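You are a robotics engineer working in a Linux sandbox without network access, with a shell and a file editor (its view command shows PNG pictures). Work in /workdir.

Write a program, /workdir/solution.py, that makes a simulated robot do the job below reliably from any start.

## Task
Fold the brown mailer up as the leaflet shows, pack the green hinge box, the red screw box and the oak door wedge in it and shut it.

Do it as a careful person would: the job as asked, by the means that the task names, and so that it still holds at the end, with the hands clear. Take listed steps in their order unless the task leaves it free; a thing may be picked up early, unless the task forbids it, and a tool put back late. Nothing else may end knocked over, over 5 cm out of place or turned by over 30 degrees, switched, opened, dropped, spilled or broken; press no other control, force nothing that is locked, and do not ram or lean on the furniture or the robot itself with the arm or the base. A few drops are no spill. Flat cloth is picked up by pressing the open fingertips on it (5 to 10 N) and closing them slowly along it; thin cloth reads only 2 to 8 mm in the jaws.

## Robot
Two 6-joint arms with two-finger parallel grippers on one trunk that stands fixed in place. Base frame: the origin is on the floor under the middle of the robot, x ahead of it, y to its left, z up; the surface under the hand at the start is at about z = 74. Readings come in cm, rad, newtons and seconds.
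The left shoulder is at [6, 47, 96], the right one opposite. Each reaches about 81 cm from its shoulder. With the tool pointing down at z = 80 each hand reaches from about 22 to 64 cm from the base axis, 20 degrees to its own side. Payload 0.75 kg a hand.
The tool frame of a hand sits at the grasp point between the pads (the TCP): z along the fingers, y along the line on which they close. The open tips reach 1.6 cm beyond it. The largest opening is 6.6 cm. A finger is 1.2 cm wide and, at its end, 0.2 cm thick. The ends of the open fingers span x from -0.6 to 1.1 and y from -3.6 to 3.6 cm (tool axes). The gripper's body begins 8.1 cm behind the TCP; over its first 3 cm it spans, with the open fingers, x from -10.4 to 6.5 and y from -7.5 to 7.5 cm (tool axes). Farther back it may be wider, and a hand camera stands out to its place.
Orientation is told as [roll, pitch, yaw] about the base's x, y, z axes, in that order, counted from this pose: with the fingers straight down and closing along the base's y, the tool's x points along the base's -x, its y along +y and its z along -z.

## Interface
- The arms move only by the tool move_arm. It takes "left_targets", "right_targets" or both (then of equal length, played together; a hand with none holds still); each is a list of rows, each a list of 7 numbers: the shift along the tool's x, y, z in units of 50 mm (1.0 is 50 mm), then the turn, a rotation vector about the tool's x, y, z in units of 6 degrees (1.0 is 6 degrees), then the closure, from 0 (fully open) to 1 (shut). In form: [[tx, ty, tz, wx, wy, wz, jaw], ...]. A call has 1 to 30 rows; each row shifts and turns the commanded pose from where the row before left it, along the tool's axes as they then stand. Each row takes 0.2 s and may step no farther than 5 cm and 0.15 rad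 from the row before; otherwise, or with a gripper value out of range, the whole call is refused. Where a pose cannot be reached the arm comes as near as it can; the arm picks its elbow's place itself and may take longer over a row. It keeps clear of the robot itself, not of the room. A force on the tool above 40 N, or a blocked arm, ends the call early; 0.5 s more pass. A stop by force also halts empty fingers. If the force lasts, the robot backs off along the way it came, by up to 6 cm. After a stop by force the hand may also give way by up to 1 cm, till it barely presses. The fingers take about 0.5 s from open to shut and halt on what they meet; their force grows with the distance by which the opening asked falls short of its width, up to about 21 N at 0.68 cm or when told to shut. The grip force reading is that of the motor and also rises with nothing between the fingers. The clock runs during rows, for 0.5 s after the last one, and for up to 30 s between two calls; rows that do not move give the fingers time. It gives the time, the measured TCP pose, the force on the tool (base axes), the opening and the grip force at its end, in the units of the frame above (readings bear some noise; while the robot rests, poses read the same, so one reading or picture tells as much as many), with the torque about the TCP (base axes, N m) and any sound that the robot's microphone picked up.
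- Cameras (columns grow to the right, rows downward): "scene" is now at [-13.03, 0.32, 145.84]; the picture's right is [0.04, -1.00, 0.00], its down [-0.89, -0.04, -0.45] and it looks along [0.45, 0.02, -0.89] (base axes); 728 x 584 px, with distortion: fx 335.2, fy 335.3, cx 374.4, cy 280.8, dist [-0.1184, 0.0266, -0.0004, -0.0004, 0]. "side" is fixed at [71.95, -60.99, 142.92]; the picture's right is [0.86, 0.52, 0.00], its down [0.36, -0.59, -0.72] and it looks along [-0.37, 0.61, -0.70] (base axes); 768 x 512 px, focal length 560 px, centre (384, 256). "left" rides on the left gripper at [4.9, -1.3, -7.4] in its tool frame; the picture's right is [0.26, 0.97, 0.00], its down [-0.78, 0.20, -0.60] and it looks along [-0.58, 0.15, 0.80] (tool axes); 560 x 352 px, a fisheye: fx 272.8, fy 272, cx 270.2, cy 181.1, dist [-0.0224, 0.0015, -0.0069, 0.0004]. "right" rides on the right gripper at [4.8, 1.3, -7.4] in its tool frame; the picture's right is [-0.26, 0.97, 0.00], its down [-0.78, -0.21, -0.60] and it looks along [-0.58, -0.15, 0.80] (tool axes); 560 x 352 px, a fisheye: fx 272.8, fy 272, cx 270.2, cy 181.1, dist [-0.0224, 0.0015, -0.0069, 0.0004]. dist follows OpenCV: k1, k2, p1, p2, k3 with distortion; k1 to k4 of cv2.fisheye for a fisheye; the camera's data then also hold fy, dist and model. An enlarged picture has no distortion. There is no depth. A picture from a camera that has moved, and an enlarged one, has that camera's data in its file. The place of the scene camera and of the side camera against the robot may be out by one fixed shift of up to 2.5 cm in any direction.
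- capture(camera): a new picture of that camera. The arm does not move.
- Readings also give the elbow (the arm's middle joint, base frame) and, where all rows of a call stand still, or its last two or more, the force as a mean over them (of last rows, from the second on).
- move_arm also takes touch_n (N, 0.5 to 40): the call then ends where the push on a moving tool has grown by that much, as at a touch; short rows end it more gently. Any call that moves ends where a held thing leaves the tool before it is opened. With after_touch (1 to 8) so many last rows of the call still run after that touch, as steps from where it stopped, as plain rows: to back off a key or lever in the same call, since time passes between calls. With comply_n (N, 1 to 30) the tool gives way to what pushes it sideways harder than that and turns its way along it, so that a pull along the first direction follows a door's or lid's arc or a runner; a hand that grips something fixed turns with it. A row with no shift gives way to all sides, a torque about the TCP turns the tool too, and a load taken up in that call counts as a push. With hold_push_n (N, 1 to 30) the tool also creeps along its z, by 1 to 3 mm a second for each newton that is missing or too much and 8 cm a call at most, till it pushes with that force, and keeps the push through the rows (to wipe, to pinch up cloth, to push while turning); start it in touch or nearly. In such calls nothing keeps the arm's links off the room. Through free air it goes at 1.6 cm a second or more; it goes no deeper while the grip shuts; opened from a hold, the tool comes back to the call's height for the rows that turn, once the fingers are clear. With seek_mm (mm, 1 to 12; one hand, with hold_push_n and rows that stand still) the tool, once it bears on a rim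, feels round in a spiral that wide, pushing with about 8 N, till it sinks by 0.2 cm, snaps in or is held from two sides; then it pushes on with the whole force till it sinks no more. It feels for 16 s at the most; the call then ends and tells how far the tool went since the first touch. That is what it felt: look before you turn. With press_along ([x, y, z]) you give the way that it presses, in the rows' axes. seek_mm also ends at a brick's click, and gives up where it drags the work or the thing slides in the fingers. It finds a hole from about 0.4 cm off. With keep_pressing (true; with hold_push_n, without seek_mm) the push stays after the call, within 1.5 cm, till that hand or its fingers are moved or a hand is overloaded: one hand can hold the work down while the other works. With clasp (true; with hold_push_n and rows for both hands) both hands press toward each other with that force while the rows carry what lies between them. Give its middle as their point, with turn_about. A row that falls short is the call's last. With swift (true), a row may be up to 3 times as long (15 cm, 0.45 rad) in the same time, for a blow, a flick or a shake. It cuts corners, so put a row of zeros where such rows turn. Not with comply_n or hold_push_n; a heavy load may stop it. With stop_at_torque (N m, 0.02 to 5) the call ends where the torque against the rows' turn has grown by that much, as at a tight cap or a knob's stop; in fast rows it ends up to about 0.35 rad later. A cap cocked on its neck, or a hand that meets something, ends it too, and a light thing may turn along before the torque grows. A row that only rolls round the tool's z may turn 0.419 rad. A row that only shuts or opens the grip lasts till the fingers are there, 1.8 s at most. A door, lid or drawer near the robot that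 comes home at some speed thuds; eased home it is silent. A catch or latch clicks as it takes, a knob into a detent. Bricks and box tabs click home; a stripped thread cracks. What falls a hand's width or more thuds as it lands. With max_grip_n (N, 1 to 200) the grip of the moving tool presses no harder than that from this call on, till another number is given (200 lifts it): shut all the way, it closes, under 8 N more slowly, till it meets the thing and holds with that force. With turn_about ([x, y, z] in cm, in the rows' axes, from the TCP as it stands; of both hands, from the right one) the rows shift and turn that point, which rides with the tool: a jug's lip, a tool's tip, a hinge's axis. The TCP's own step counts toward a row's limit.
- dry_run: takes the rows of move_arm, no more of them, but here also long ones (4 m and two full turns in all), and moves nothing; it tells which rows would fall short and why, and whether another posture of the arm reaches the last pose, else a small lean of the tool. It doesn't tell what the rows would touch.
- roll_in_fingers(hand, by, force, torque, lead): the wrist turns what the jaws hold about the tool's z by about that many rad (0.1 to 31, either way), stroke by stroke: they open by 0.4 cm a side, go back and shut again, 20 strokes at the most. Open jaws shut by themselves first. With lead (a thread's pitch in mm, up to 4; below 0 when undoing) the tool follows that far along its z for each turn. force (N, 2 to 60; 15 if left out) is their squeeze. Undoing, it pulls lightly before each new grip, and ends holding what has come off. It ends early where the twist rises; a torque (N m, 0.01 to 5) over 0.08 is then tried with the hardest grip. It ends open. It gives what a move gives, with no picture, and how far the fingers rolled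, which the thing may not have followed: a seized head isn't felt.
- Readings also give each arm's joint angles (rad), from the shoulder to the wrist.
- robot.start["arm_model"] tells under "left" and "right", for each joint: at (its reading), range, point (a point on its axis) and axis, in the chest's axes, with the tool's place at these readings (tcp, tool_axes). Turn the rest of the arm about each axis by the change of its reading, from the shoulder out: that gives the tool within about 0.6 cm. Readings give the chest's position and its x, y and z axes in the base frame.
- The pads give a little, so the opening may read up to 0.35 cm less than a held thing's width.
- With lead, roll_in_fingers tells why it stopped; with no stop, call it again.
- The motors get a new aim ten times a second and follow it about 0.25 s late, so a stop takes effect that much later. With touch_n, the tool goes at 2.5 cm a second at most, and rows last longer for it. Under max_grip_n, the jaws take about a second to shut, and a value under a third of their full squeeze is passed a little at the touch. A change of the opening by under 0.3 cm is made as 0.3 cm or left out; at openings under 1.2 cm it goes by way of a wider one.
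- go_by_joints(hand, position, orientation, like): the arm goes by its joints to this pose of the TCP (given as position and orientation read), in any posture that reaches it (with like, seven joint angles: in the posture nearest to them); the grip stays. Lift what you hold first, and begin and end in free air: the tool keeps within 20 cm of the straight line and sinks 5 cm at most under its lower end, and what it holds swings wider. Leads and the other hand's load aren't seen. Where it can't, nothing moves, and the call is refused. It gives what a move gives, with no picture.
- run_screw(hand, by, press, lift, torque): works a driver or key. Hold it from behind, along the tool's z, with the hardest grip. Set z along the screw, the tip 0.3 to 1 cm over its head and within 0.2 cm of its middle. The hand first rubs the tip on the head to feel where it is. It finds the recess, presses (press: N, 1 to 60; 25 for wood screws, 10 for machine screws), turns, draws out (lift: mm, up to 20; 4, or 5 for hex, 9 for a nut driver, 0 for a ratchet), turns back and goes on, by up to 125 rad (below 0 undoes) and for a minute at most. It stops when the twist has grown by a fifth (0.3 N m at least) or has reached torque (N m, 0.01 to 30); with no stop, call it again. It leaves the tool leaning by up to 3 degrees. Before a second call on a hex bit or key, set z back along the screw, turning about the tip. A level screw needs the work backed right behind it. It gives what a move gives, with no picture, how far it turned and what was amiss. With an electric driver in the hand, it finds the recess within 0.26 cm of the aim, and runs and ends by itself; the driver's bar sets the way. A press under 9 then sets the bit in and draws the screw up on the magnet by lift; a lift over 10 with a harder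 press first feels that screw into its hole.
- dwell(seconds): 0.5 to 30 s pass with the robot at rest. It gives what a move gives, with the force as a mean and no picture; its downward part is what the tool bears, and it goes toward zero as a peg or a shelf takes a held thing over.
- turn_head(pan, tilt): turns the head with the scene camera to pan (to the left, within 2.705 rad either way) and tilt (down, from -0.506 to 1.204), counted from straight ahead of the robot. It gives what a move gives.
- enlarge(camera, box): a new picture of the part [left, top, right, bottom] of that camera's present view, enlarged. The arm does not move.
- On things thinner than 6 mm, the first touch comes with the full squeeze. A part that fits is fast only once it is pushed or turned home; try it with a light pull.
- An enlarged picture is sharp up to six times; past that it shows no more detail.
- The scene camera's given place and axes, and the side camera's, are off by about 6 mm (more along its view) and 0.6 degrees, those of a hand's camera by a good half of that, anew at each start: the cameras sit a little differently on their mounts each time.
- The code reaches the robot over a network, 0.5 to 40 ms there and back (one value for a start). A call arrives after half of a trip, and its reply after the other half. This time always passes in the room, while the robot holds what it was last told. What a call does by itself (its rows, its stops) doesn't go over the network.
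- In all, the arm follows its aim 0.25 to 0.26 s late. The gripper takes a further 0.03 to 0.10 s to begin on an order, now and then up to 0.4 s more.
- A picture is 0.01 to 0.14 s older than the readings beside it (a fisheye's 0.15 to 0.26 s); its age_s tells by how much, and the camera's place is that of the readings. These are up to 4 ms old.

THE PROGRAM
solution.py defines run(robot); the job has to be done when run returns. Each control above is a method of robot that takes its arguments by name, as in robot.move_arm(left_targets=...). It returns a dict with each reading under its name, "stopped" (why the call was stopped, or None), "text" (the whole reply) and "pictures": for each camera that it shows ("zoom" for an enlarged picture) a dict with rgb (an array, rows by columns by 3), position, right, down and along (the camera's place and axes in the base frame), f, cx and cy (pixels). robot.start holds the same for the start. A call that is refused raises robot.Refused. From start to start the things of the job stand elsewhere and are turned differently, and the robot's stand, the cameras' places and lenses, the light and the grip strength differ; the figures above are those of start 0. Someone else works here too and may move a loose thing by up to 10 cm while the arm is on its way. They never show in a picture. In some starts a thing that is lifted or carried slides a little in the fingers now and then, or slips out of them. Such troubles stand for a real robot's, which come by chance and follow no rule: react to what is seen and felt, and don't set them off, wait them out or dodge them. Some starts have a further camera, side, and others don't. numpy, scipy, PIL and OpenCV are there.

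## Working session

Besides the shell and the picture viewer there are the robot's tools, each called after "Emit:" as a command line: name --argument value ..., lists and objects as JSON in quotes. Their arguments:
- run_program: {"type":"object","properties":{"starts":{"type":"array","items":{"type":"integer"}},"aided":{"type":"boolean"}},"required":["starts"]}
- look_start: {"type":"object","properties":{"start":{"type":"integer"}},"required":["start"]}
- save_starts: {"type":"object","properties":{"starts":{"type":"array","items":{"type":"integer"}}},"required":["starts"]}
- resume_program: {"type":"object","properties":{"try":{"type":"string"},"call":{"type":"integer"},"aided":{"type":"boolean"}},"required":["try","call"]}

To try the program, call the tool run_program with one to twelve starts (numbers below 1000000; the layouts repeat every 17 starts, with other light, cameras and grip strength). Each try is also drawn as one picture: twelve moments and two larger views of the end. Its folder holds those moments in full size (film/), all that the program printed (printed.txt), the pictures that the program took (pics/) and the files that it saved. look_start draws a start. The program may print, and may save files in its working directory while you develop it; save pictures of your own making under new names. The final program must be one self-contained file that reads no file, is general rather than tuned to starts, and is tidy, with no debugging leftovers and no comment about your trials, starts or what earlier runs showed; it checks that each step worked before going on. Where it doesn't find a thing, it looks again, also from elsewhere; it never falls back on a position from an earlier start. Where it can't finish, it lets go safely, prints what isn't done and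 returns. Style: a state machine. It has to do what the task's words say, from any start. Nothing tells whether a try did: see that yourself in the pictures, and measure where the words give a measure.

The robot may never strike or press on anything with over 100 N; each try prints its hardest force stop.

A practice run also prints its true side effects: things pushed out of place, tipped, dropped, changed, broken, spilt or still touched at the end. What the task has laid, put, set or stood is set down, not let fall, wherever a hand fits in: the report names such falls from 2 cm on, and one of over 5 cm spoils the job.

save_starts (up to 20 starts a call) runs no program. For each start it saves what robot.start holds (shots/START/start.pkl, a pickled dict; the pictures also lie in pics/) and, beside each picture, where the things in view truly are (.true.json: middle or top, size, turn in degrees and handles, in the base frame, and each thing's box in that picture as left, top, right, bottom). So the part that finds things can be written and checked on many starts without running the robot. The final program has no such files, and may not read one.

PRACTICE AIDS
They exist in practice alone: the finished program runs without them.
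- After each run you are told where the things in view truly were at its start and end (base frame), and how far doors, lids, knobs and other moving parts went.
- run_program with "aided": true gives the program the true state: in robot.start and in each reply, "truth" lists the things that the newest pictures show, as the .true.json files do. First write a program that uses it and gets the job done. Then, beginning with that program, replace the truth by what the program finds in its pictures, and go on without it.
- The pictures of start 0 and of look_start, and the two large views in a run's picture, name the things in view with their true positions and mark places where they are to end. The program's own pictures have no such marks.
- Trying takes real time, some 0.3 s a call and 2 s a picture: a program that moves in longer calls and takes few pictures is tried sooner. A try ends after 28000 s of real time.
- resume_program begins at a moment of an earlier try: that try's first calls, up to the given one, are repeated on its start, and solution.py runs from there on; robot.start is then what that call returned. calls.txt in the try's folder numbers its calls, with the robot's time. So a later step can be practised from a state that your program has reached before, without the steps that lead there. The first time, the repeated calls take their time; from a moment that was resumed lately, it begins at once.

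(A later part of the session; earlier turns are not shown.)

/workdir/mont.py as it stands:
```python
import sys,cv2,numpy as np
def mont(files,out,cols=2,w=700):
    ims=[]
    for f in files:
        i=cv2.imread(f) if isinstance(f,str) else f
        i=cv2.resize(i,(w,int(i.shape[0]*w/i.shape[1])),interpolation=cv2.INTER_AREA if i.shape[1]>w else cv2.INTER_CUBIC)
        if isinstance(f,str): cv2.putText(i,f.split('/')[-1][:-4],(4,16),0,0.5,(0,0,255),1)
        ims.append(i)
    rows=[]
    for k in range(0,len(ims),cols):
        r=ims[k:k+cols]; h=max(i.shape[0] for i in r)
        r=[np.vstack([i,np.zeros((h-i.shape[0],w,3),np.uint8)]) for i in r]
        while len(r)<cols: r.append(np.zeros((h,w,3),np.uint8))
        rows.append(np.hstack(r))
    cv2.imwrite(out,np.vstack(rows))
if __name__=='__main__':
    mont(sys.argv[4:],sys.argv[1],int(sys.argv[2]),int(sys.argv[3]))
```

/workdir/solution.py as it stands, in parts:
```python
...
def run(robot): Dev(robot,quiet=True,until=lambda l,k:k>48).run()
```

```bash
cd /workdir; for r in 15:24 15:26 13:24 8:20 16:20; do echo $r; grep -A6 -E "^\[${r#*:}\]" runs/073_start${r%:*}/moves.txt | tail -6 | sed -E 's/<\[[^]]*\]//g; s/lW[=~][0-9]+ lid[=~]-?[0-9]+//' | cut -c1-200; done; cat > ob.py <<'E'
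"""Show recorded pictures: python3 ob.py out.png cols width run/obs_file:cam ..."""
from harness import *
import glob,subprocess
fs=[]
for k,a in enumerate(sys.argv[4:]):
    r,step,cam=a.split(':')
    for f in sorted(glob.glob(f'runs/{r}/obs_{int(step):02d}_*.pkl'))[::-1]:
        d=pickle.load(open(f,'rb'))
        if cam in d['cams']: open(f'v/_ob{k}.png','wb').write(d['cams'][cam][0]['rgb'].tobytes()); cv2.imwrite(f'v/_ob{k}.png',cv2.imread(f'v/_ob{k}.png')[...,::-1]); fs.append(f'v/_ob{k}.png'); break
subprocess.run(['python3','mont.py',*sys.argv[1:4],*fs])
E
python3 ob.py v/a.png 3 560 073_start1:24:scene 073_start1:24:left 073_start1:24:right 073_start1:25:scene 073_start1:25:left 073_start1:25:right
```

```text
15:24
    454 l[7.61 0.27 3.14] F[ 3. -2.  2.] w2.07 r[7.62 0.27 3.35] F[ 3. -4.  3.] w2.09 B~87 F~87 lI=64 lT=97  rI=62 rT=98 |[43.4, 1.6, 74.2] -82 t0
    455 l[8.66 0.24 3.1 ] F[-7.  3.  1.] w2.03 r[8.73 0.19 3.41] F[-3.  2.  1.] w2.02 B~87 F~87 lI=66 lT=96  rI=66 rT=96 |[43.4, 1.6, 74.1] -82 t0
    456 l[8.7  0.18 3.15] F[-6.  3.  4.] w1.93 r[8.81 0.19 3.33] F[-4.  3.  7.] w1.98 B~87 F~87 lI=73  rI=67 rT=95 |[43.4, 1.6, 74.1] -82 t0
    457 l[8.72 0.3  3.13] F[ 0. -2. 26.] w1.91 r[8.79 0.25 3.31] F[ 2. -4. 27.] w1.96 B~87 F~87 lI=74  rI=69 rT=94 |[43.4, 1.6, 74.1] -82 t0
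    458 l[9.09 0.04 2.24] F[-3.  1. -1.] w1.40 r[8.64 0.06 2.65] F[ 2. -1.  0.] w2.12 B~87 F=87 lI=102 lT=72  rI=78 rT=88 |[43.7, 1.4, 74.3] -82 t1
    459 l[10.73 -0.19 11.73] F[-5.  4. -1.] w4.30 r[10.65 -0.35 11.61] F[-3.  5. -2.] w4.27 B~87 F~87 lI=101 lT=72  rBE=88 rFE=88 rI=41 rO=51 rT=55 |[43.1, 1.5, 74.1] -82 t0
15:26
    488 l[8.75 0.31 2.85] F[ 6.  0. -1.] w0.85 r[8.01 0.03 3.27] F[ 5. -5.  2.] w1.76 B~88 F~87 lI=108 lT=72  rI=84 rT=84 |[43.9, 1.7, 74.3] -82 t1
    489 l[9.19 0.41 2.86] F[-8.  4. -3.] w0.85 r[8.87 0.   3.07] F[-5.  4.  0.] w1.66 B~88 F~87 lI=108 lT=72  rT=80 |[43.8, 1.6, 74.1] -82 t0
    490 l[9.25 0.41 2.75] F[-4.  4.  5.] w0.85 r[9.23 0.04 3.08] F[ 0. -2.  9.] w0.90 B~88 F~87 lI=108 lT=72  rI=111 rT=70 |[43.8, 1.7, 74.1] -82 t0
    491 l[9.17 0.45 2.81] F[ 4. -3. 24.] w0.85 r[9.18 0.02 2.89] F[ 1. -4. 22.] w0.86 B~88 F~87 lI=108 lT=72  rI=100 rT=81 |[43.8, 1.7, 74.1] -82 t0
    492 l[9.33 0.29 1.55] F[ 1. -1. -3.] w2.03 r[9.6  0.1  1.72] F[-3.  1. -3.] w1.96 B~88 F=87 lI=109 lT=70  rI=97 rT=83 |[43.6, 1.8, 74.1] -82 t0
    493 l[10.55 -0.21 11.71] F[-5.  3. -2.] w4.28 r[10.94 -0.39 11.55] F[-4.  6. -1.] w4.34 B~88 F~87 lI=109 lT=70  rI=97 rT=83 |[43.6, 1.8, 74.1] -82 t0
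13:24
    443 l[ 8.89 -0.04  3.  ] F[ 4. -4.  4.] w0.88 r[ 8.47 -0.03  2.99] F[ 5. -2.  3.] w1.35 B~84 F=84 lI=111 lT=69  rBE=92 rFE=92 rI=102 rT=71 |[44.2, -0.3, 74.1] -94 t0
    444 l[ 9.25 -0.04  3.08] F[-2.  4.  2.] w0.83 r[ 9.44 -0.09  3.09] F[-5.  4.  0.] w0.83 B~84 F=84 lI=111 lT=69  rI=111 rT=69 |[44.3, -0.2, 74.1] -94 t0
    445 l[ 9.25 -0.06  3.07] F[-1.  4.  6.] w0.83 r[ 9.44 -0.09  3.09] F[-3.  2.  6.] w0.83 B~84 F=84 lI=111 lT=69  rI=111 rT=69 |[44.3, -0.2, 74.1] -94 t0
    446 l[9.25 0.01 3.03] F[ 3. -4. 26.] w0.85 r[ 9.4  -0.04  3.07] F[ 3. -2. 28.] w0.85 B~84 F=84 lI=109 lT=71  rI=110 rT=70 |[44.3, -0.2, 74.1] -94 t0
    447 l[ 9.39 -0.23  1.4 ] F[ 1.  0. -3.] w2.03 r[ 9.48 -0.25  1.7 ] F[-2.  1. -3.] w2.03 B~84 F=84 lI=105 lT=74  rI=109 rT=70 |[44.1, -0.1, 74.1] -94 t0
    448 l[10.45 -0.94 11.4 ] F[-4.  4. -1.] w4.34 r[10.84 -0.89 11.67] F[-5.  5. -1.] w4.34 B~84 F~84 lI=105 lT=74  rI=109 rT=70 |[44.1, -0.1, 74.1] -94 t0
8:20
    386 l[ 8.79 -0.14  3.05] F[ 6. -3.  2.] w0.85 r[ 8.91 -0.    2.8 ] F[ 8. -5.  2.] w0.85 B~88 F=87 lI=110 lT=70  rI=110 rT=71 |[42.0, 1.0, 74.2] -89 t0
    387 l[ 9.2  -0.08  3.1 ] F[-4.  3.  1.] w0.85 r[ 9.4  -0.01  2.75] F[-3.  3.  0.] w0.85 B~88 F=87 lI=110 lT=70  rI=109 rT=71 |[42.0, 1.0, 74.1] -89 t0
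    388 l[ 9.23 -0.06  3.  ] F[0. 3. 6.] w0.85 r[9.33 0.06 2.81] F[-1.  3.  5.] w0.85 B~88 F=87 lI=110 lT=70  rI=109 rT=71 |[41.9, 1.0, 74.1] -89 t0
    389 l[9.17 0.   2.93] F[ 3. -2. 25.] w0.85 r[9.35 0.06 2.63] F[ 3. -2. 22.] w0.85 B~88 F=87 lI=102 lT=78  rI=106 rT=74 |[41.9, 1.0, 74.1] -89 t0
    390 l[ 9.18 -0.1   1.85] F[ 1. -1. -2.] w1.96 r[ 9.57 -0.14  1.34] F[ 1.  0. -3.] w2.05 B~88 F=86 lI=100 lT=80  rI=103 rT=76 |[41.8, 1.0, 74.1] -89 t0
    391 l[10.68 -0.86 11.64] F[-5.  5. -2.] w4.26 r[10.64 -0.72 11.45] F[-4.  6. -2.] w4.35 B~88 F~86 lI=100 lT=80  rI=103 rT=76 |[41.8, 1.0, 74.1] -89 t0
16:20
    399 l[ 8.24 -0.13  3.08] F[ 5. -6.  5.] w1.38 r[7.64 0.45 3.18] F[ 6. -3.  3.] w2.05 B~88 F=87 lI=101 lT=71  rI=68 rT=94 |[42.0, 1.6, 74.2] -91 t0
    400 l[ 9.25 -0.13  2.99] F[-4.  2.  2.] w0.83 r[9.37 0.5  3.18] F[-4.  2.  4.] w0.83 B~88 F=86 lI=108 lT=72  rI=112 rT=68 |[42.1, 1.7, 74.1] -91 t0
    401 l[ 9.23 -0.09  3.04] F[-2.  2.  6.] w0.83 r[9.32 0.46 3.16] F[1. 0. 7.] w0.83 B~88 F=86 lI=108 lT=72  rI=112 rT=69 |[42.1, 1.7, 74.1] -91 t0
    402 l[ 9.29 -0.05  3.01] F[ 3. -3. 26.] w0.83 r[ 9.27 -0.06  1.07] F[-3.  4.  8.] w0.91 B~88 F=86 lI=105 lT=75  rI=96 rT=85 |[42.1, 1.6, 74.1] -91 t0
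    403 l[ 9.37 -0.12  1.47] F[-0.  0. -2.] w2.03 r[9.37 0.15 1.37] F[ 1.  0. -3.] w2.00 B~88 F=87 lI=101 lT=78  rI=95 rT=84 |[42.0, 1.8, 74.1] -90 t0
    404 l[10.73 -0.72 11.51] F[-4.  5. -3.] w4.32 r[10.73 -0.39 11.51] F[-5.  5. -3.] w4.26 B~88 F~87 lI=101 lT=78  rI=95 rT=84 |[42.0, 1.8, 74.1] -90 t0
```

View /workdir/v/a.png

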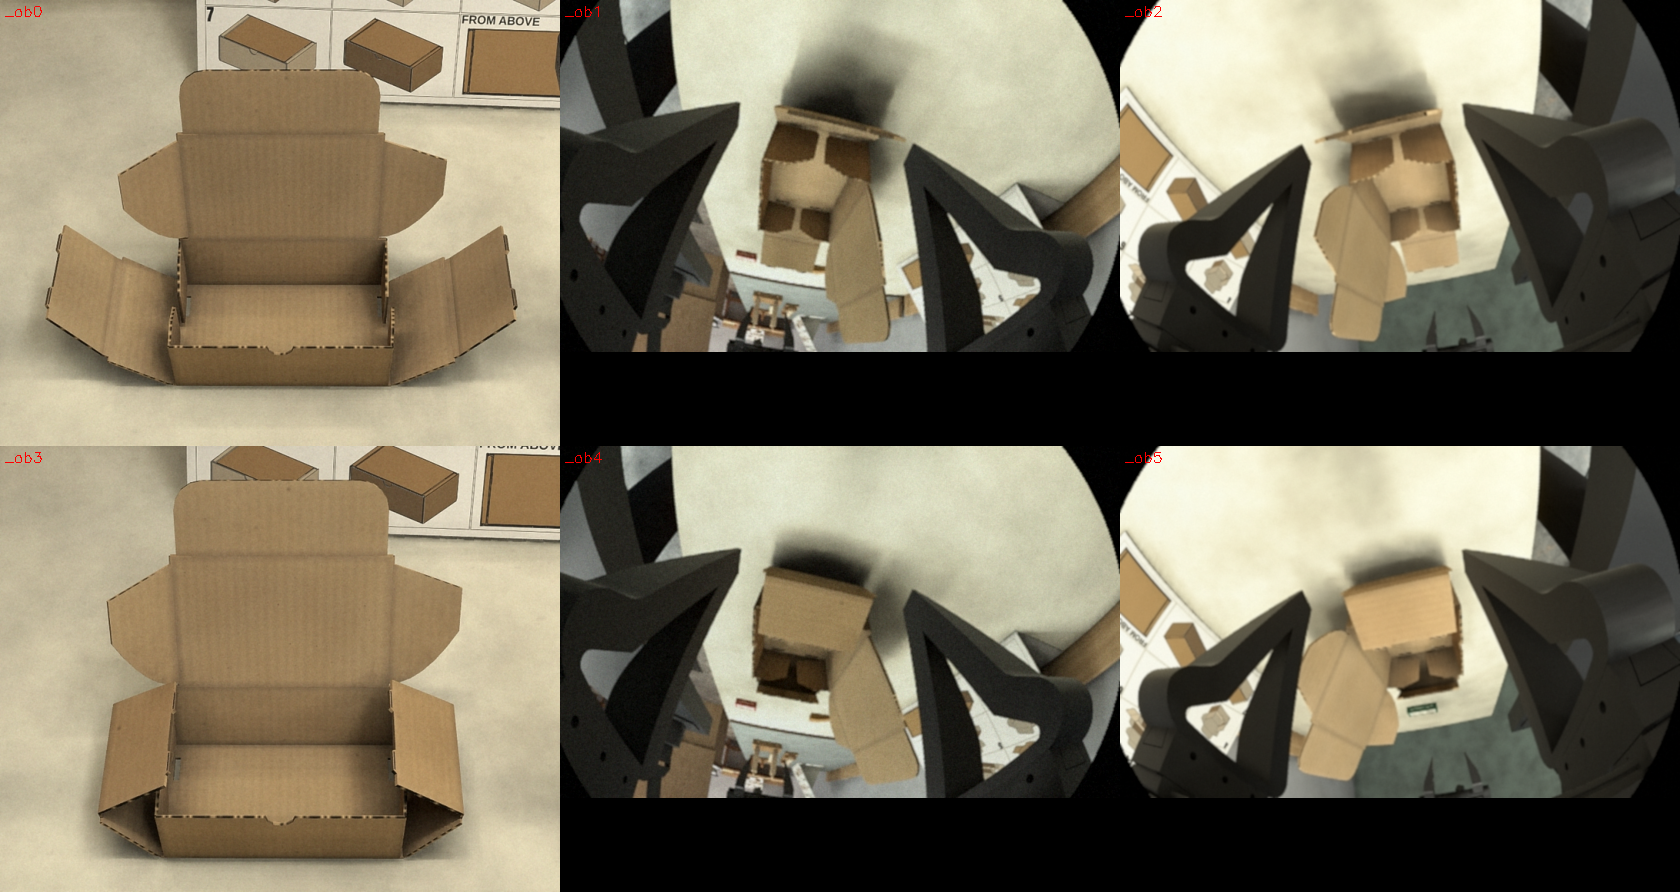

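```bash
cd /workdir; ls; wc -l src/*.py
```

```text
__pycache__
an1.py
an2.py
an3.py
an4.py
an5.py
an6.py
an7.py
an8.py
cal18.pkl
cal4.pkl
cal6.pkl
calposes.pkl
cam.py
clr.py
crop.py
dev.py
devjob.py
dry.py
edit.py
ex_ear.py
ex_lid.py
ex_side.py
feas.py
fit0.py
geo0.py
harness.py
lg.py
mont.py
ob.py
old
pics
rp.sh
runs
shots
solution.py
src
srch.py
start0
t1.py
t10.py
t11.py
t12.py
t13.py
t14.py
t15.py
t16.py
t17.py
t18.py
t19.py
t2.py
t20.py
t21.py
t22.py
t23.py
t3.py
t4.py
t5.py
t6.py
t7.py
t8.py
t9.py
v
  101 src/p0_head.py
  206 src/p1_arm.py
  139 src/p2_card.py
  144 src/p3_room.py
  202 src/p4_eyes.py
   70 src/p5_calibrate.py
   80 src/p6_table.py
   51 src/p7_sight.py
  131 src/p8_bench.py
  567 src/p9_job.py
 1691 total
```

```bash
cd /workdir; cat src/p0_head.py src/p1_arm.py src/p2_card.py
```

```text
"""Fold a roll-end mailer, pack three things in it and shut it, with two arms.

Lengths are in cm, forces in N, angles in degrees unless they are joint angles.
The mailer's own frame has its origin under the middle of its floor, X along
its long side, Y toward the lid and z up from the table.
"""
import heapq
import itertools
import re
from collections import Counter, namedtuple

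import cv2
import numpy as np
from scipy.ndimage import map_coordinates
from scipy.optimize import least_squares
from scipy.spatial import cKDTree
from scipy.spatial.transform import Rotation

LEFT, RIGHT = "left", "right"
HANDS = (LEFT, RIGHT)
OTHER = {LEFT: RIGHT, RIGHT: LEFT}
SIGN = {LEFT: -1, RIGHT: 1}
TABLE_Z = 74.0


class Trouble(Exception):
    """A step did not come out as it should."""


# --------------------------------------------------------------------------
# Geometry
# --------------------------------------------------------------------------

def vec(*values):
    return np.array(values, float)


UP, OUTWARD, FRONT = vec(0, 0, 1), vec(1, 0, 0), vec(0, -1, 0)


def unit(v):
    return np.asarray(v, float) / np.linalg.norm(v)


def sin(degrees):
    return np.sin(np.radians(degrees))


def cos(degrees):
    return np.cos(np.radians(degrees))


def wrap(degrees, period=360):
    return (degrees + period / 2) % period - period / 2


def slope(degrees):
    """The direction that rises by an angle from X toward z."""
    return vec(cos(degrees), 0, sin(degrees))


def ramp(rows, step, start=None):
    """The rows of a table, filled in at even steps of its first column."""
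    rows = np.array(rows, float)
    marks = np.r_[np.arange(rows[0, 0] if start is None else start, rows[-1, 0], step), rows[-1, 0]]
    return np.array([np.interp(marks, rows[:, 0], column) for column in rows.T]).T


def rot(rotvec):
    """Rotation matrix of a rotation vector in radians."""
    angle = np.linalg.norm(rotvec)
    if angle < 1e-12:
        return np.eye(3)
    x, y, z = np.asarray(rotvec, float) / angle
    cross = np.array([[0, -z, y], [z, 0, -x], [-y, x, 0]])
    return np.eye(3) + np.sin(angle) * cross + (1 - np.cos(angle)) * cross @ cross


def unrot(matrix):
    return Rotation.from_matrix(matrix).as_rotvec()


def about_x(degrees):
    return rot([np.radians(degrees), 0, 0])


def about_y(degrees):
    return rot([0, np.radians(degrees), 0])


def about_z(degrees):
    return rot([0, 0, np.radians(degrees)])


def aim(azimuth, pitch, roll=0):
    """Tool axes for fingers that point along an azimuth and down by a pitch.

    With no roll the jaws close along a level line.
    """
    level = np.array([[0, 0, 1], [0, 1, 0], [-1, 0, 0]], float)
    return about_z(azimuth) @ about_y(pitch) @ level @ about_z(roll)
# --------------------------------------------------------------------------
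# Arms
# --------------------------------------------------------------------------

JOINTS = [0, 1, 3, 4, 5, 6]
FULL_GAP = 6.59
TIP = 1.6
JOINT_SLACK = vec(3, 12, 9, 4, 4, 7) / 1000       # rad that friction leaves undone
JOINT_STIFFNESS = vec(75, 220, 150, 25, 100, 15)  # N m per rad
NO_PUSH = np.zeros(3)

# Where the TCP is to be, the opening of the jaws and the force that the tool is to exert.
Way = namedtuple("Way", "p R gap push")


class Arm:
    """One arm's kinematics, its calibration and what it was last told."""

    def __init__(self, name, start):
        model, chest = start["arm_model"][name], np.array(start["chest position"])
        self.name = name
        self.q_zero = np.array(model["at"])[JOINTS]
        self.points = np.array(model["point"])[JOINTS] + chest
        self.axes = np.array([unit(model["axis"][j]) for j in JOINTS])
        self.limits = np.array(model["range"])[JOINTS]
        self.tcp = np.array(model["tcp"]) + chest
        self.tool = Rotation.from_matrix(np.array(model["tool_axes"]).T).as_matrix()
        self.offset, self.shift = np.zeros(6), np.zeros(3)
        self.gap = FULL_GAP
        self.read(start)
        self.restart()

    def read(self, reply):
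        name = self.name
        self.q_read = np.array(reply[name + "_joint angles"])[JOINTS]
        turn = Rotation.from_euler("xyz", reply[name + "_orientation"]).as_matrix()
        self.pose_read = np.array(reply[name + "_position"]), turn @ np.diag([-1.0, 1, -1])
        self.width = reply[name + "_grip_width"]
        self.force = np.array(reply[name + "_contact_force"])

    def restart(self):
        """Take the measured pose as the commanded one, as the robot does after a stop."""
        self.command = self.pose_read
        self.q = self.q_read + self.offset
        self.slack, self.give = np.zeros(6), np.zeros(6)
        self.push = NO_PUSH

    def trim(self):
        """At rest in free air, take up the drift between the pose commanded and the one reached."""
        drift = np.linalg.norm(self.pose()[0] - self.pose(self.q)[0])
        self.q = self.q + (self.q_read + self.offset - self.q) * np.clip(drift / 0.6, 0.4, 1)
        self.command = self.chain(self.q - self.offset + self.slack)[:2]

    def recalibrate(self, offset, shift):
        self.q = self.q + offset - self.offset
        self.offset, self.shift = offset, shift

    def chain(self, q):
        """TCP, tool axes, Jacobian and joint places by the robot's own model."""
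        turn, shift, axes, places = np.eye(3), np.zeros(3), [], []
        for axis, point, angle in zip(self.axes, self.points, q - self.q_zero):
            axes.append(turn @ axis)
            places.append(turn @ point + shift)
            step = rot(axis * angle)
            shift, turn = shift + turn @ (point - step @ point), turn @ step
        p, axes, places = turn @ self.tcp + shift, np.array(axes), np.array(places)
        return p, turn @ self.tool, np.vstack([np.cross(axes, p - places).T, axes.T]), places

    def pose(self, q=None):
        """The true pose of the TCP at the given joint angles, or as it stands."""
        p, R = self.chain(self.q_read + self.offset if q is None else q)[:2]
        return p + self.shift, R

    def solve(self, way, q, rounds=30):
        """Joint angles near q that reach a way point, or None."""
        weight = vec(1, 1, 1, 20, 20, 20)
        low, high = self.limits.T + self.offset + vec(0.02, -0.02)[:, None]
        for _ in range(rounds):
            p, R, jacobian, _ = self.chain(q)
            miss = np.r_[way.p - self.shift - p, unrot(way.R @ R.T)] * weight
            if np.abs(miss).max() < 3e-3:
                break
            jacobian = jacobian * weight[:, None]
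            step = np.linalg.solve(jacobian.T @ jacobian + 0.05 * np.eye(6), jacobian.T @ miss)
            q = np.clip(q + step * min(1, 0.4 / np.abs(step).max()), low, high)
        return q if np.linalg.norm(miss) < 0.1 else None

    def posture(self, way):
        """Joint angles for a way point with the wrist bent the usual way, or None."""
        found = []
        for roll in (0, 1.4, -1.4):
            for spin in (0, 2, -2):
                q = self.solve(way, vec(0.8, 0.4, 1.7, roll, 0.9, spin), 50)
                if q is not None and q[4] > 0.1:
                    found.append(q)
            if found:
                return min(found, key=lambda q: abs(q[3]))
        return None

    def line(self, ways, step, turn_step):
        """Joint angles, opening and push along straight lines through way points."""
        last, q, out = Way(*self.pose(self.q), self.gap, self.push), self.q, []
        for way in ways:
            turn = unrot(way.R @ last.R.T)
            count = max(1, int(np.ceil(max(np.linalg.norm(way.p - last.p) / step,
                                           np.linalg.norm(turn) / turn_step))))
            for part in np.arange(1, count + 1) / count:
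                q = self.solve(Way(last.p + (way.p - last.p) * part, rot(turn * part) @ last.R, 0, 0), q)
                if q is None:
                    raise Trouble(f"the {self.name} hand cannot reach {np.round(way.p)}")
                out.append((q, last.gap + (way.gap - last.gap) * part, last.push + (way.push - last.push) * part))
            last = way
        return out

    def swing(self, postures, gap):
        """The same along straight lines in joint space."""
        out, last = [], self.q
        for goal in postures:
            count = max(1, int(np.abs(goal - last).max() / 0.14))
            while True:
                qs = np.linspace(last, goal, count + 1)
                poses = [self.pose(q) for q in qs]
                if all(np.linalg.norm(a[0] - b[0]) < 3.8 and np.linalg.norm(unrot(a[1] @ b[1].T)) < 0.12
                       for a, b in zip(poses, poses[1:])):
                    break
                count += 1 + count // 6
            out += [(q, gap, NO_PUSH) for q in qs[1:]]
            last = goal
        return out

    def rows(self, q, gap, push, last):
        """Rows of move_arm that bring the true joints to q, allowing for friction and the push."""
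        give = self.chain(q)[2][:3].T @ push / 100 / JOINT_STIFFNESS
        self.slack = np.clip(self.slack + 2 * (q + give - self.q - self.give), -JOINT_SLACK, JOINT_SLACK)
        self.q, self.push, self.give = q, push, give
        if last or abs(gap - self.gap) > 0.35:
            self.gap = gap
        p, R = self.chain(q - self.offset + self.slack + give)[:2]
        p0, R0 = self.command
        shift, turn = R0.T @ (p - p0), unrot(R0.T @ R)
        self.command = p, R
        count = int(max(np.linalg.norm(shift) / 4.9, np.linalg.norm(turn) / 0.148)) + 1
        closure = float(np.clip(1 - self.gap / FULL_GAP, 0, 1))
        return [[*(rot(-turn * k / count) @ shift / count / 5).tolist(),
                 *(np.degrees(turn) / count / 6).tolist(), closure] for k in range(count)]


class Body:
    """Both arms and the cameras."""

    def __init__(self, robot):
        self.robot = robot
        self.arms = {hand: Arm(hand, robot.start) for hand in HANDS}
        self.clicks = 0

    def note(self, reply):
        self.clicks += str(reply.get("heard")).count("click")
        for arm in self.arms.values():
            if arm.name + "_joint angles" in reply:
                arm.read(reply)
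        return reply

    def play(self, paths, **options):
        """Play joint paths of one or both arms together; a stop is trouble.

        Card slides off a finger as it folds, which ends a call too; then the rest is played.
        """
        length = max(len(path) for path in paths.values())
        rows, steps = {hand: [] for hand in paths}, []
        for k in range(length):
            new = {hand: self.arms[hand].rows(*path[min(k, len(path) - 1)], k >= len(path) - 1)
                   for hand, path in paths.items()}
            count = max(len(part) for part in new.values())
            steps += [k] * count
            for hand, part in new.items():
                rows[hand] += part + [[0.0] * 6 + part[-1][6:]] * (count - len(part))
        for k in range(0, len(steps), 30):
            reply = self.note(self.robot.move_arm(**{h + "_targets": r[k:k + 30] for h, r in rows.items()}, **options))
            stop = reply["stopped"]
            short = [hand for hand in paths if any(hand in key and "reach" in key for key in reply)]
            if not stop and not short:
                continue
            rest = {hand: [(arm.q, arm.gap, arm.push)] for hand, arm in self.arms.items()}
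            for hand in HANDS if stop else paths:
                self.arms[hand].restart()
            if "left the tool" not in (stop or ""):
                raise Trouble(stop or f"the {short[0]} hand fell short")
            row = re.search(r"row (\d+)", stop)
            done = steps[min(k + (int(row[1]) if row else 30), len(steps) - 1)]
            return self.play(rest | {hand: path[min(done, len(path) - 1):] for hand, path in paths.items()}, **options)

    def move(self, ways, step=2.0, turn_step=0.1, **options):
        """Move hands along straight lines; ways holds a list of way points for each hand."""
        self.play({hand: self.arms[hand].line(points, step, turn_step) for hand, points in ways.items()}, **options)

    def grip(self, hand, gap, **options):
        arm = self.arms[hand]
        self.play({hand: [(arm.q, gap, arm.push)] * 2}, **options)

    def dwell(self, seconds):
        self.note(self.robot.dwell(seconds=seconds))

    def picture(self, camera, box=None):
        if box is None:
            return self.note(self.robot.capture(camera=camera))["pictures"][camera]
        return self.note(self.robot.enlarge(camera=camera, box=[int(v) for v in box]))["pictures"]["zoom"]
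# --------------------------------------------------------------------------
# The mailer
# --------------------------------------------------------------------------

CARD = 0.3
FLOOR_X, FLOOR_Y = 9.58, 5.65
EAR_X, RIDGE_X, INNER_X, STRIP_X = 9.23, 15.89, 16.57, 22.7
LID_Y, TUCK_Y, END_Y = 11.94, 22.9, 28.8
WING_X, WING_END = 8.43, 13.84
WALL = 6.28

# A panel of the flat blank: the panel it hangs on, a point and the axis of its crease, and its outline.
Panel = namedtuple("Panel", "parent point axis outline")


def make_panels():
    def flip(outline, x, y):
        return [(u * x, v * y) for u, v in outline]

    def whole(half):
        return half + flip(half, -1, 1)[::-1]

    ear = [(EAR_X, 6.03), (14.2, 6.03), (14.47, 6.33), (14.47, 10.23), (12.0, 11.62), (EAR_X, 11.83)]
    wing = [(WING_X, 12.26), (9.7, 12.45), (11.1, 13.35), (12.42, 14.82), (WING_END, 16.75), (WING_END, 20.36),
            (WING_X, 22.42)]
    inner = [(INNER_X, 5.42), (STRIP_X, 5.17), (STRIP_X, 4.03), (22.95, 3.9), (22.95, 2.03), (STRIP_X, 1.9)]
    panels = {
        "floor": (None, (0, 0), (0, 0), whole([(FLOOR_X, -FLOOR_Y), (FLOOR_X, FLOOR_Y)])),
        "front wall": ("floor", (0, -FLOOR_Y), (-1, 0),
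                       whole([(EAR_X, -FLOOR_Y), (EAR_X, -12.05), (1.06, -12.05), (0.86, -11.4), (0.4, -11.04)])),
        "back wall": ("floor", (0, FLOOR_Y), (1, 0), whole([(EAR_X, FLOOR_Y), (EAR_X, LID_Y)])),
        "lid": ("back wall", (0, LID_Y), (1, 0), whole([(WING_X, LID_Y), (WING_X, TUCK_Y)])),
        "tuck flap": ("lid", (0, TUCK_Y), (1, 0),
                      whole([(8.0, TUCK_Y), (8.0, 26.75), (7.75, 27.75), (7.0, 28.5), (6.0, END_Y)])),
    }
    for hand, s in SIGN.items():
        for name, parent, x, outline in (
                ("front ear", "front wall", EAR_X, flip(ear, 1, -1)),
                ("back ear", "back wall", EAR_X, ear),
                ("lid wing", "lid", WING_X, wing),
                ("outer wall", "floor", FLOOR_X, [(FLOOR_X, -5.83), (RIDGE_X, -5.83), (RIDGE_X, 5.83), (FLOOR_X, 5.83)]),
                ("wall top", f"{hand} outer wall", RIDGE_X,
                 [(RIDGE_X, -5.43), (INNER_X, -5.42), (INNER_X, 5.42), (RIDGE_X, 5.43)]),
                ("inner wall", f"{hand} wall top", INNER_X, inner + flip(inner, 1, -1)[::-1])):
            panels[f"{hand} {name}"] = (parent, (s * x, 0), (0, -s), flip(outline, s, 1))
    return {name: Panel(parent, vec(*point, CARD / 2), vec(*axis, 0), np.c_[outline, np.full(len(outline), CARD / 2)])
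            for name, (parent, point, axis, outline) in panels.items()}


PANELS = make_panels()


class Spot(namedtuple("Spot", "tip axes gap finger push", defaults=(0.0, None, NO_PUSH))):
    """Where the fingertips are to be in a thing's frame, written for the right hand.

    With finger (a direction) the tip is that of the finger on that side, else the middle between both.
    """

    def moved(self, x, y, z):
        return self._replace(tip=self.tip + vec(x, y, z))

    def at_height(self, z):
        return self._replace(tip=vec(*self.tip[:2], z))

    def backed(self, distance):
        return self._replace(tip=self.tip - distance * self.axes[:, 2])

    def pushing(self, x, y, z):
        return self._replace(push=vec(x, y, z))

    def opened(self, gap):
        return self._replace(gap=gap)


class Place:
    """A frame on the table."""

    def __init__(self, x, y, yaw):
        self.x, self.y, self.yaw = x, y, yaw
        self.origin, self.axes = vec(x, y, TABLE_Z), about_z(yaw)

    def near(self, other, distance, turn):
        return np.linalg.norm(self.origin - other.origin) < distance and abs(wrap(self.yaw - other.yaw)) < turn

    def way(self, spot, hand=RIGHT):
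        """The way point for a spot, which is mirrored for the left hand."""
        side = 0 if spot.finger is None else np.sign(spot.axes[:, 1] @ spot.finger)
        tcp = spot.tip - spot.axes @ vec(0, side * spot.gap / 2, TIP)
        turn = self.axes * [SIGN[hand], 1, 1]
        return Way(self.origin + turn @ tcp, turn @ spot.axes * [1, SIGN[hand], 1], spot.gap, turn @ spot.push)

    def spot(self, arm, finger=None, measured=False):
        """The spot that an arm was sent to, or at which it is measured."""
        (p, R), gap = (arm.pose(), arm.width) if measured else (arm.pose(arm.q), arm.gap)
        back = (self.axes * [SIGN[arm.name], 1, 1]).T
        axes = back @ R * [1, SIGN[arm.name], 1]
        side = 0 if finger is None else np.sign(axes[:, 1] @ finger)
        return Spot(back @ (p - self.origin) + axes @ vec(0, side * gap / 2, TIP), axes, arm.gap, finger)


class Mailer(Place):
    """Where the mailer lies and how far its creases are folded."""

    def __init__(self, x, y, yaw, folds=None):
        super().__init__(x, y, yaw)
        self.folds = {name: 0.0 for name in PANELS if name != "floor"} | dict(folds or {})

    def folded(self, folds):
        return Mailer(self.x, self.y, self.yaw, self.folds | folds)

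    def moved_to(self, place):
        return Mailer(place.x, place.y, place.yaw, self.folds)

    def frames(self):
        """For each panel, the turn and shift that take it from the flat blank to the base frame."""
        out = {"floor": (self.axes, self.origin)}
        for name, panel in PANELS.items():
            if panel.parent:
                turn, shift = out[panel.parent]
                fold = rot(panel.axis * np.radians(self.folds[name]))
                out[name] = turn @ fold, shift + turn @ (panel.point - fold @ panel.point)
        return out

    def outlines(self):
        return {name: PANELS[name].outline @ turn.T + shift for name, (turn, shift) in self.frames().items()}

    def lid_angle(self):
        """The lid's angle from the table behind the box: 90 upright, 180 shut."""
        return self.folds["back wall"] + self.folds["lid"]

    def roll(self, hand):
        """How far an inner wall is turned from its outer wall: 180 when rolled over."""
        return self.folds[f"{hand} wall top"] + self.folds[f"{hand} inner wall"]


def on_panel(name, folds, x, y, under=0.0):
    """Where a point of the flat blank comes to in the mailer's frame, and how its panel is turned."""
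    turn, shift = Mailer(0, 0, 0, folds).frames()[name]
    return turn @ vec(x, y, CARD / 2 - under) + shift - TABLE_Z * UP, turn
```

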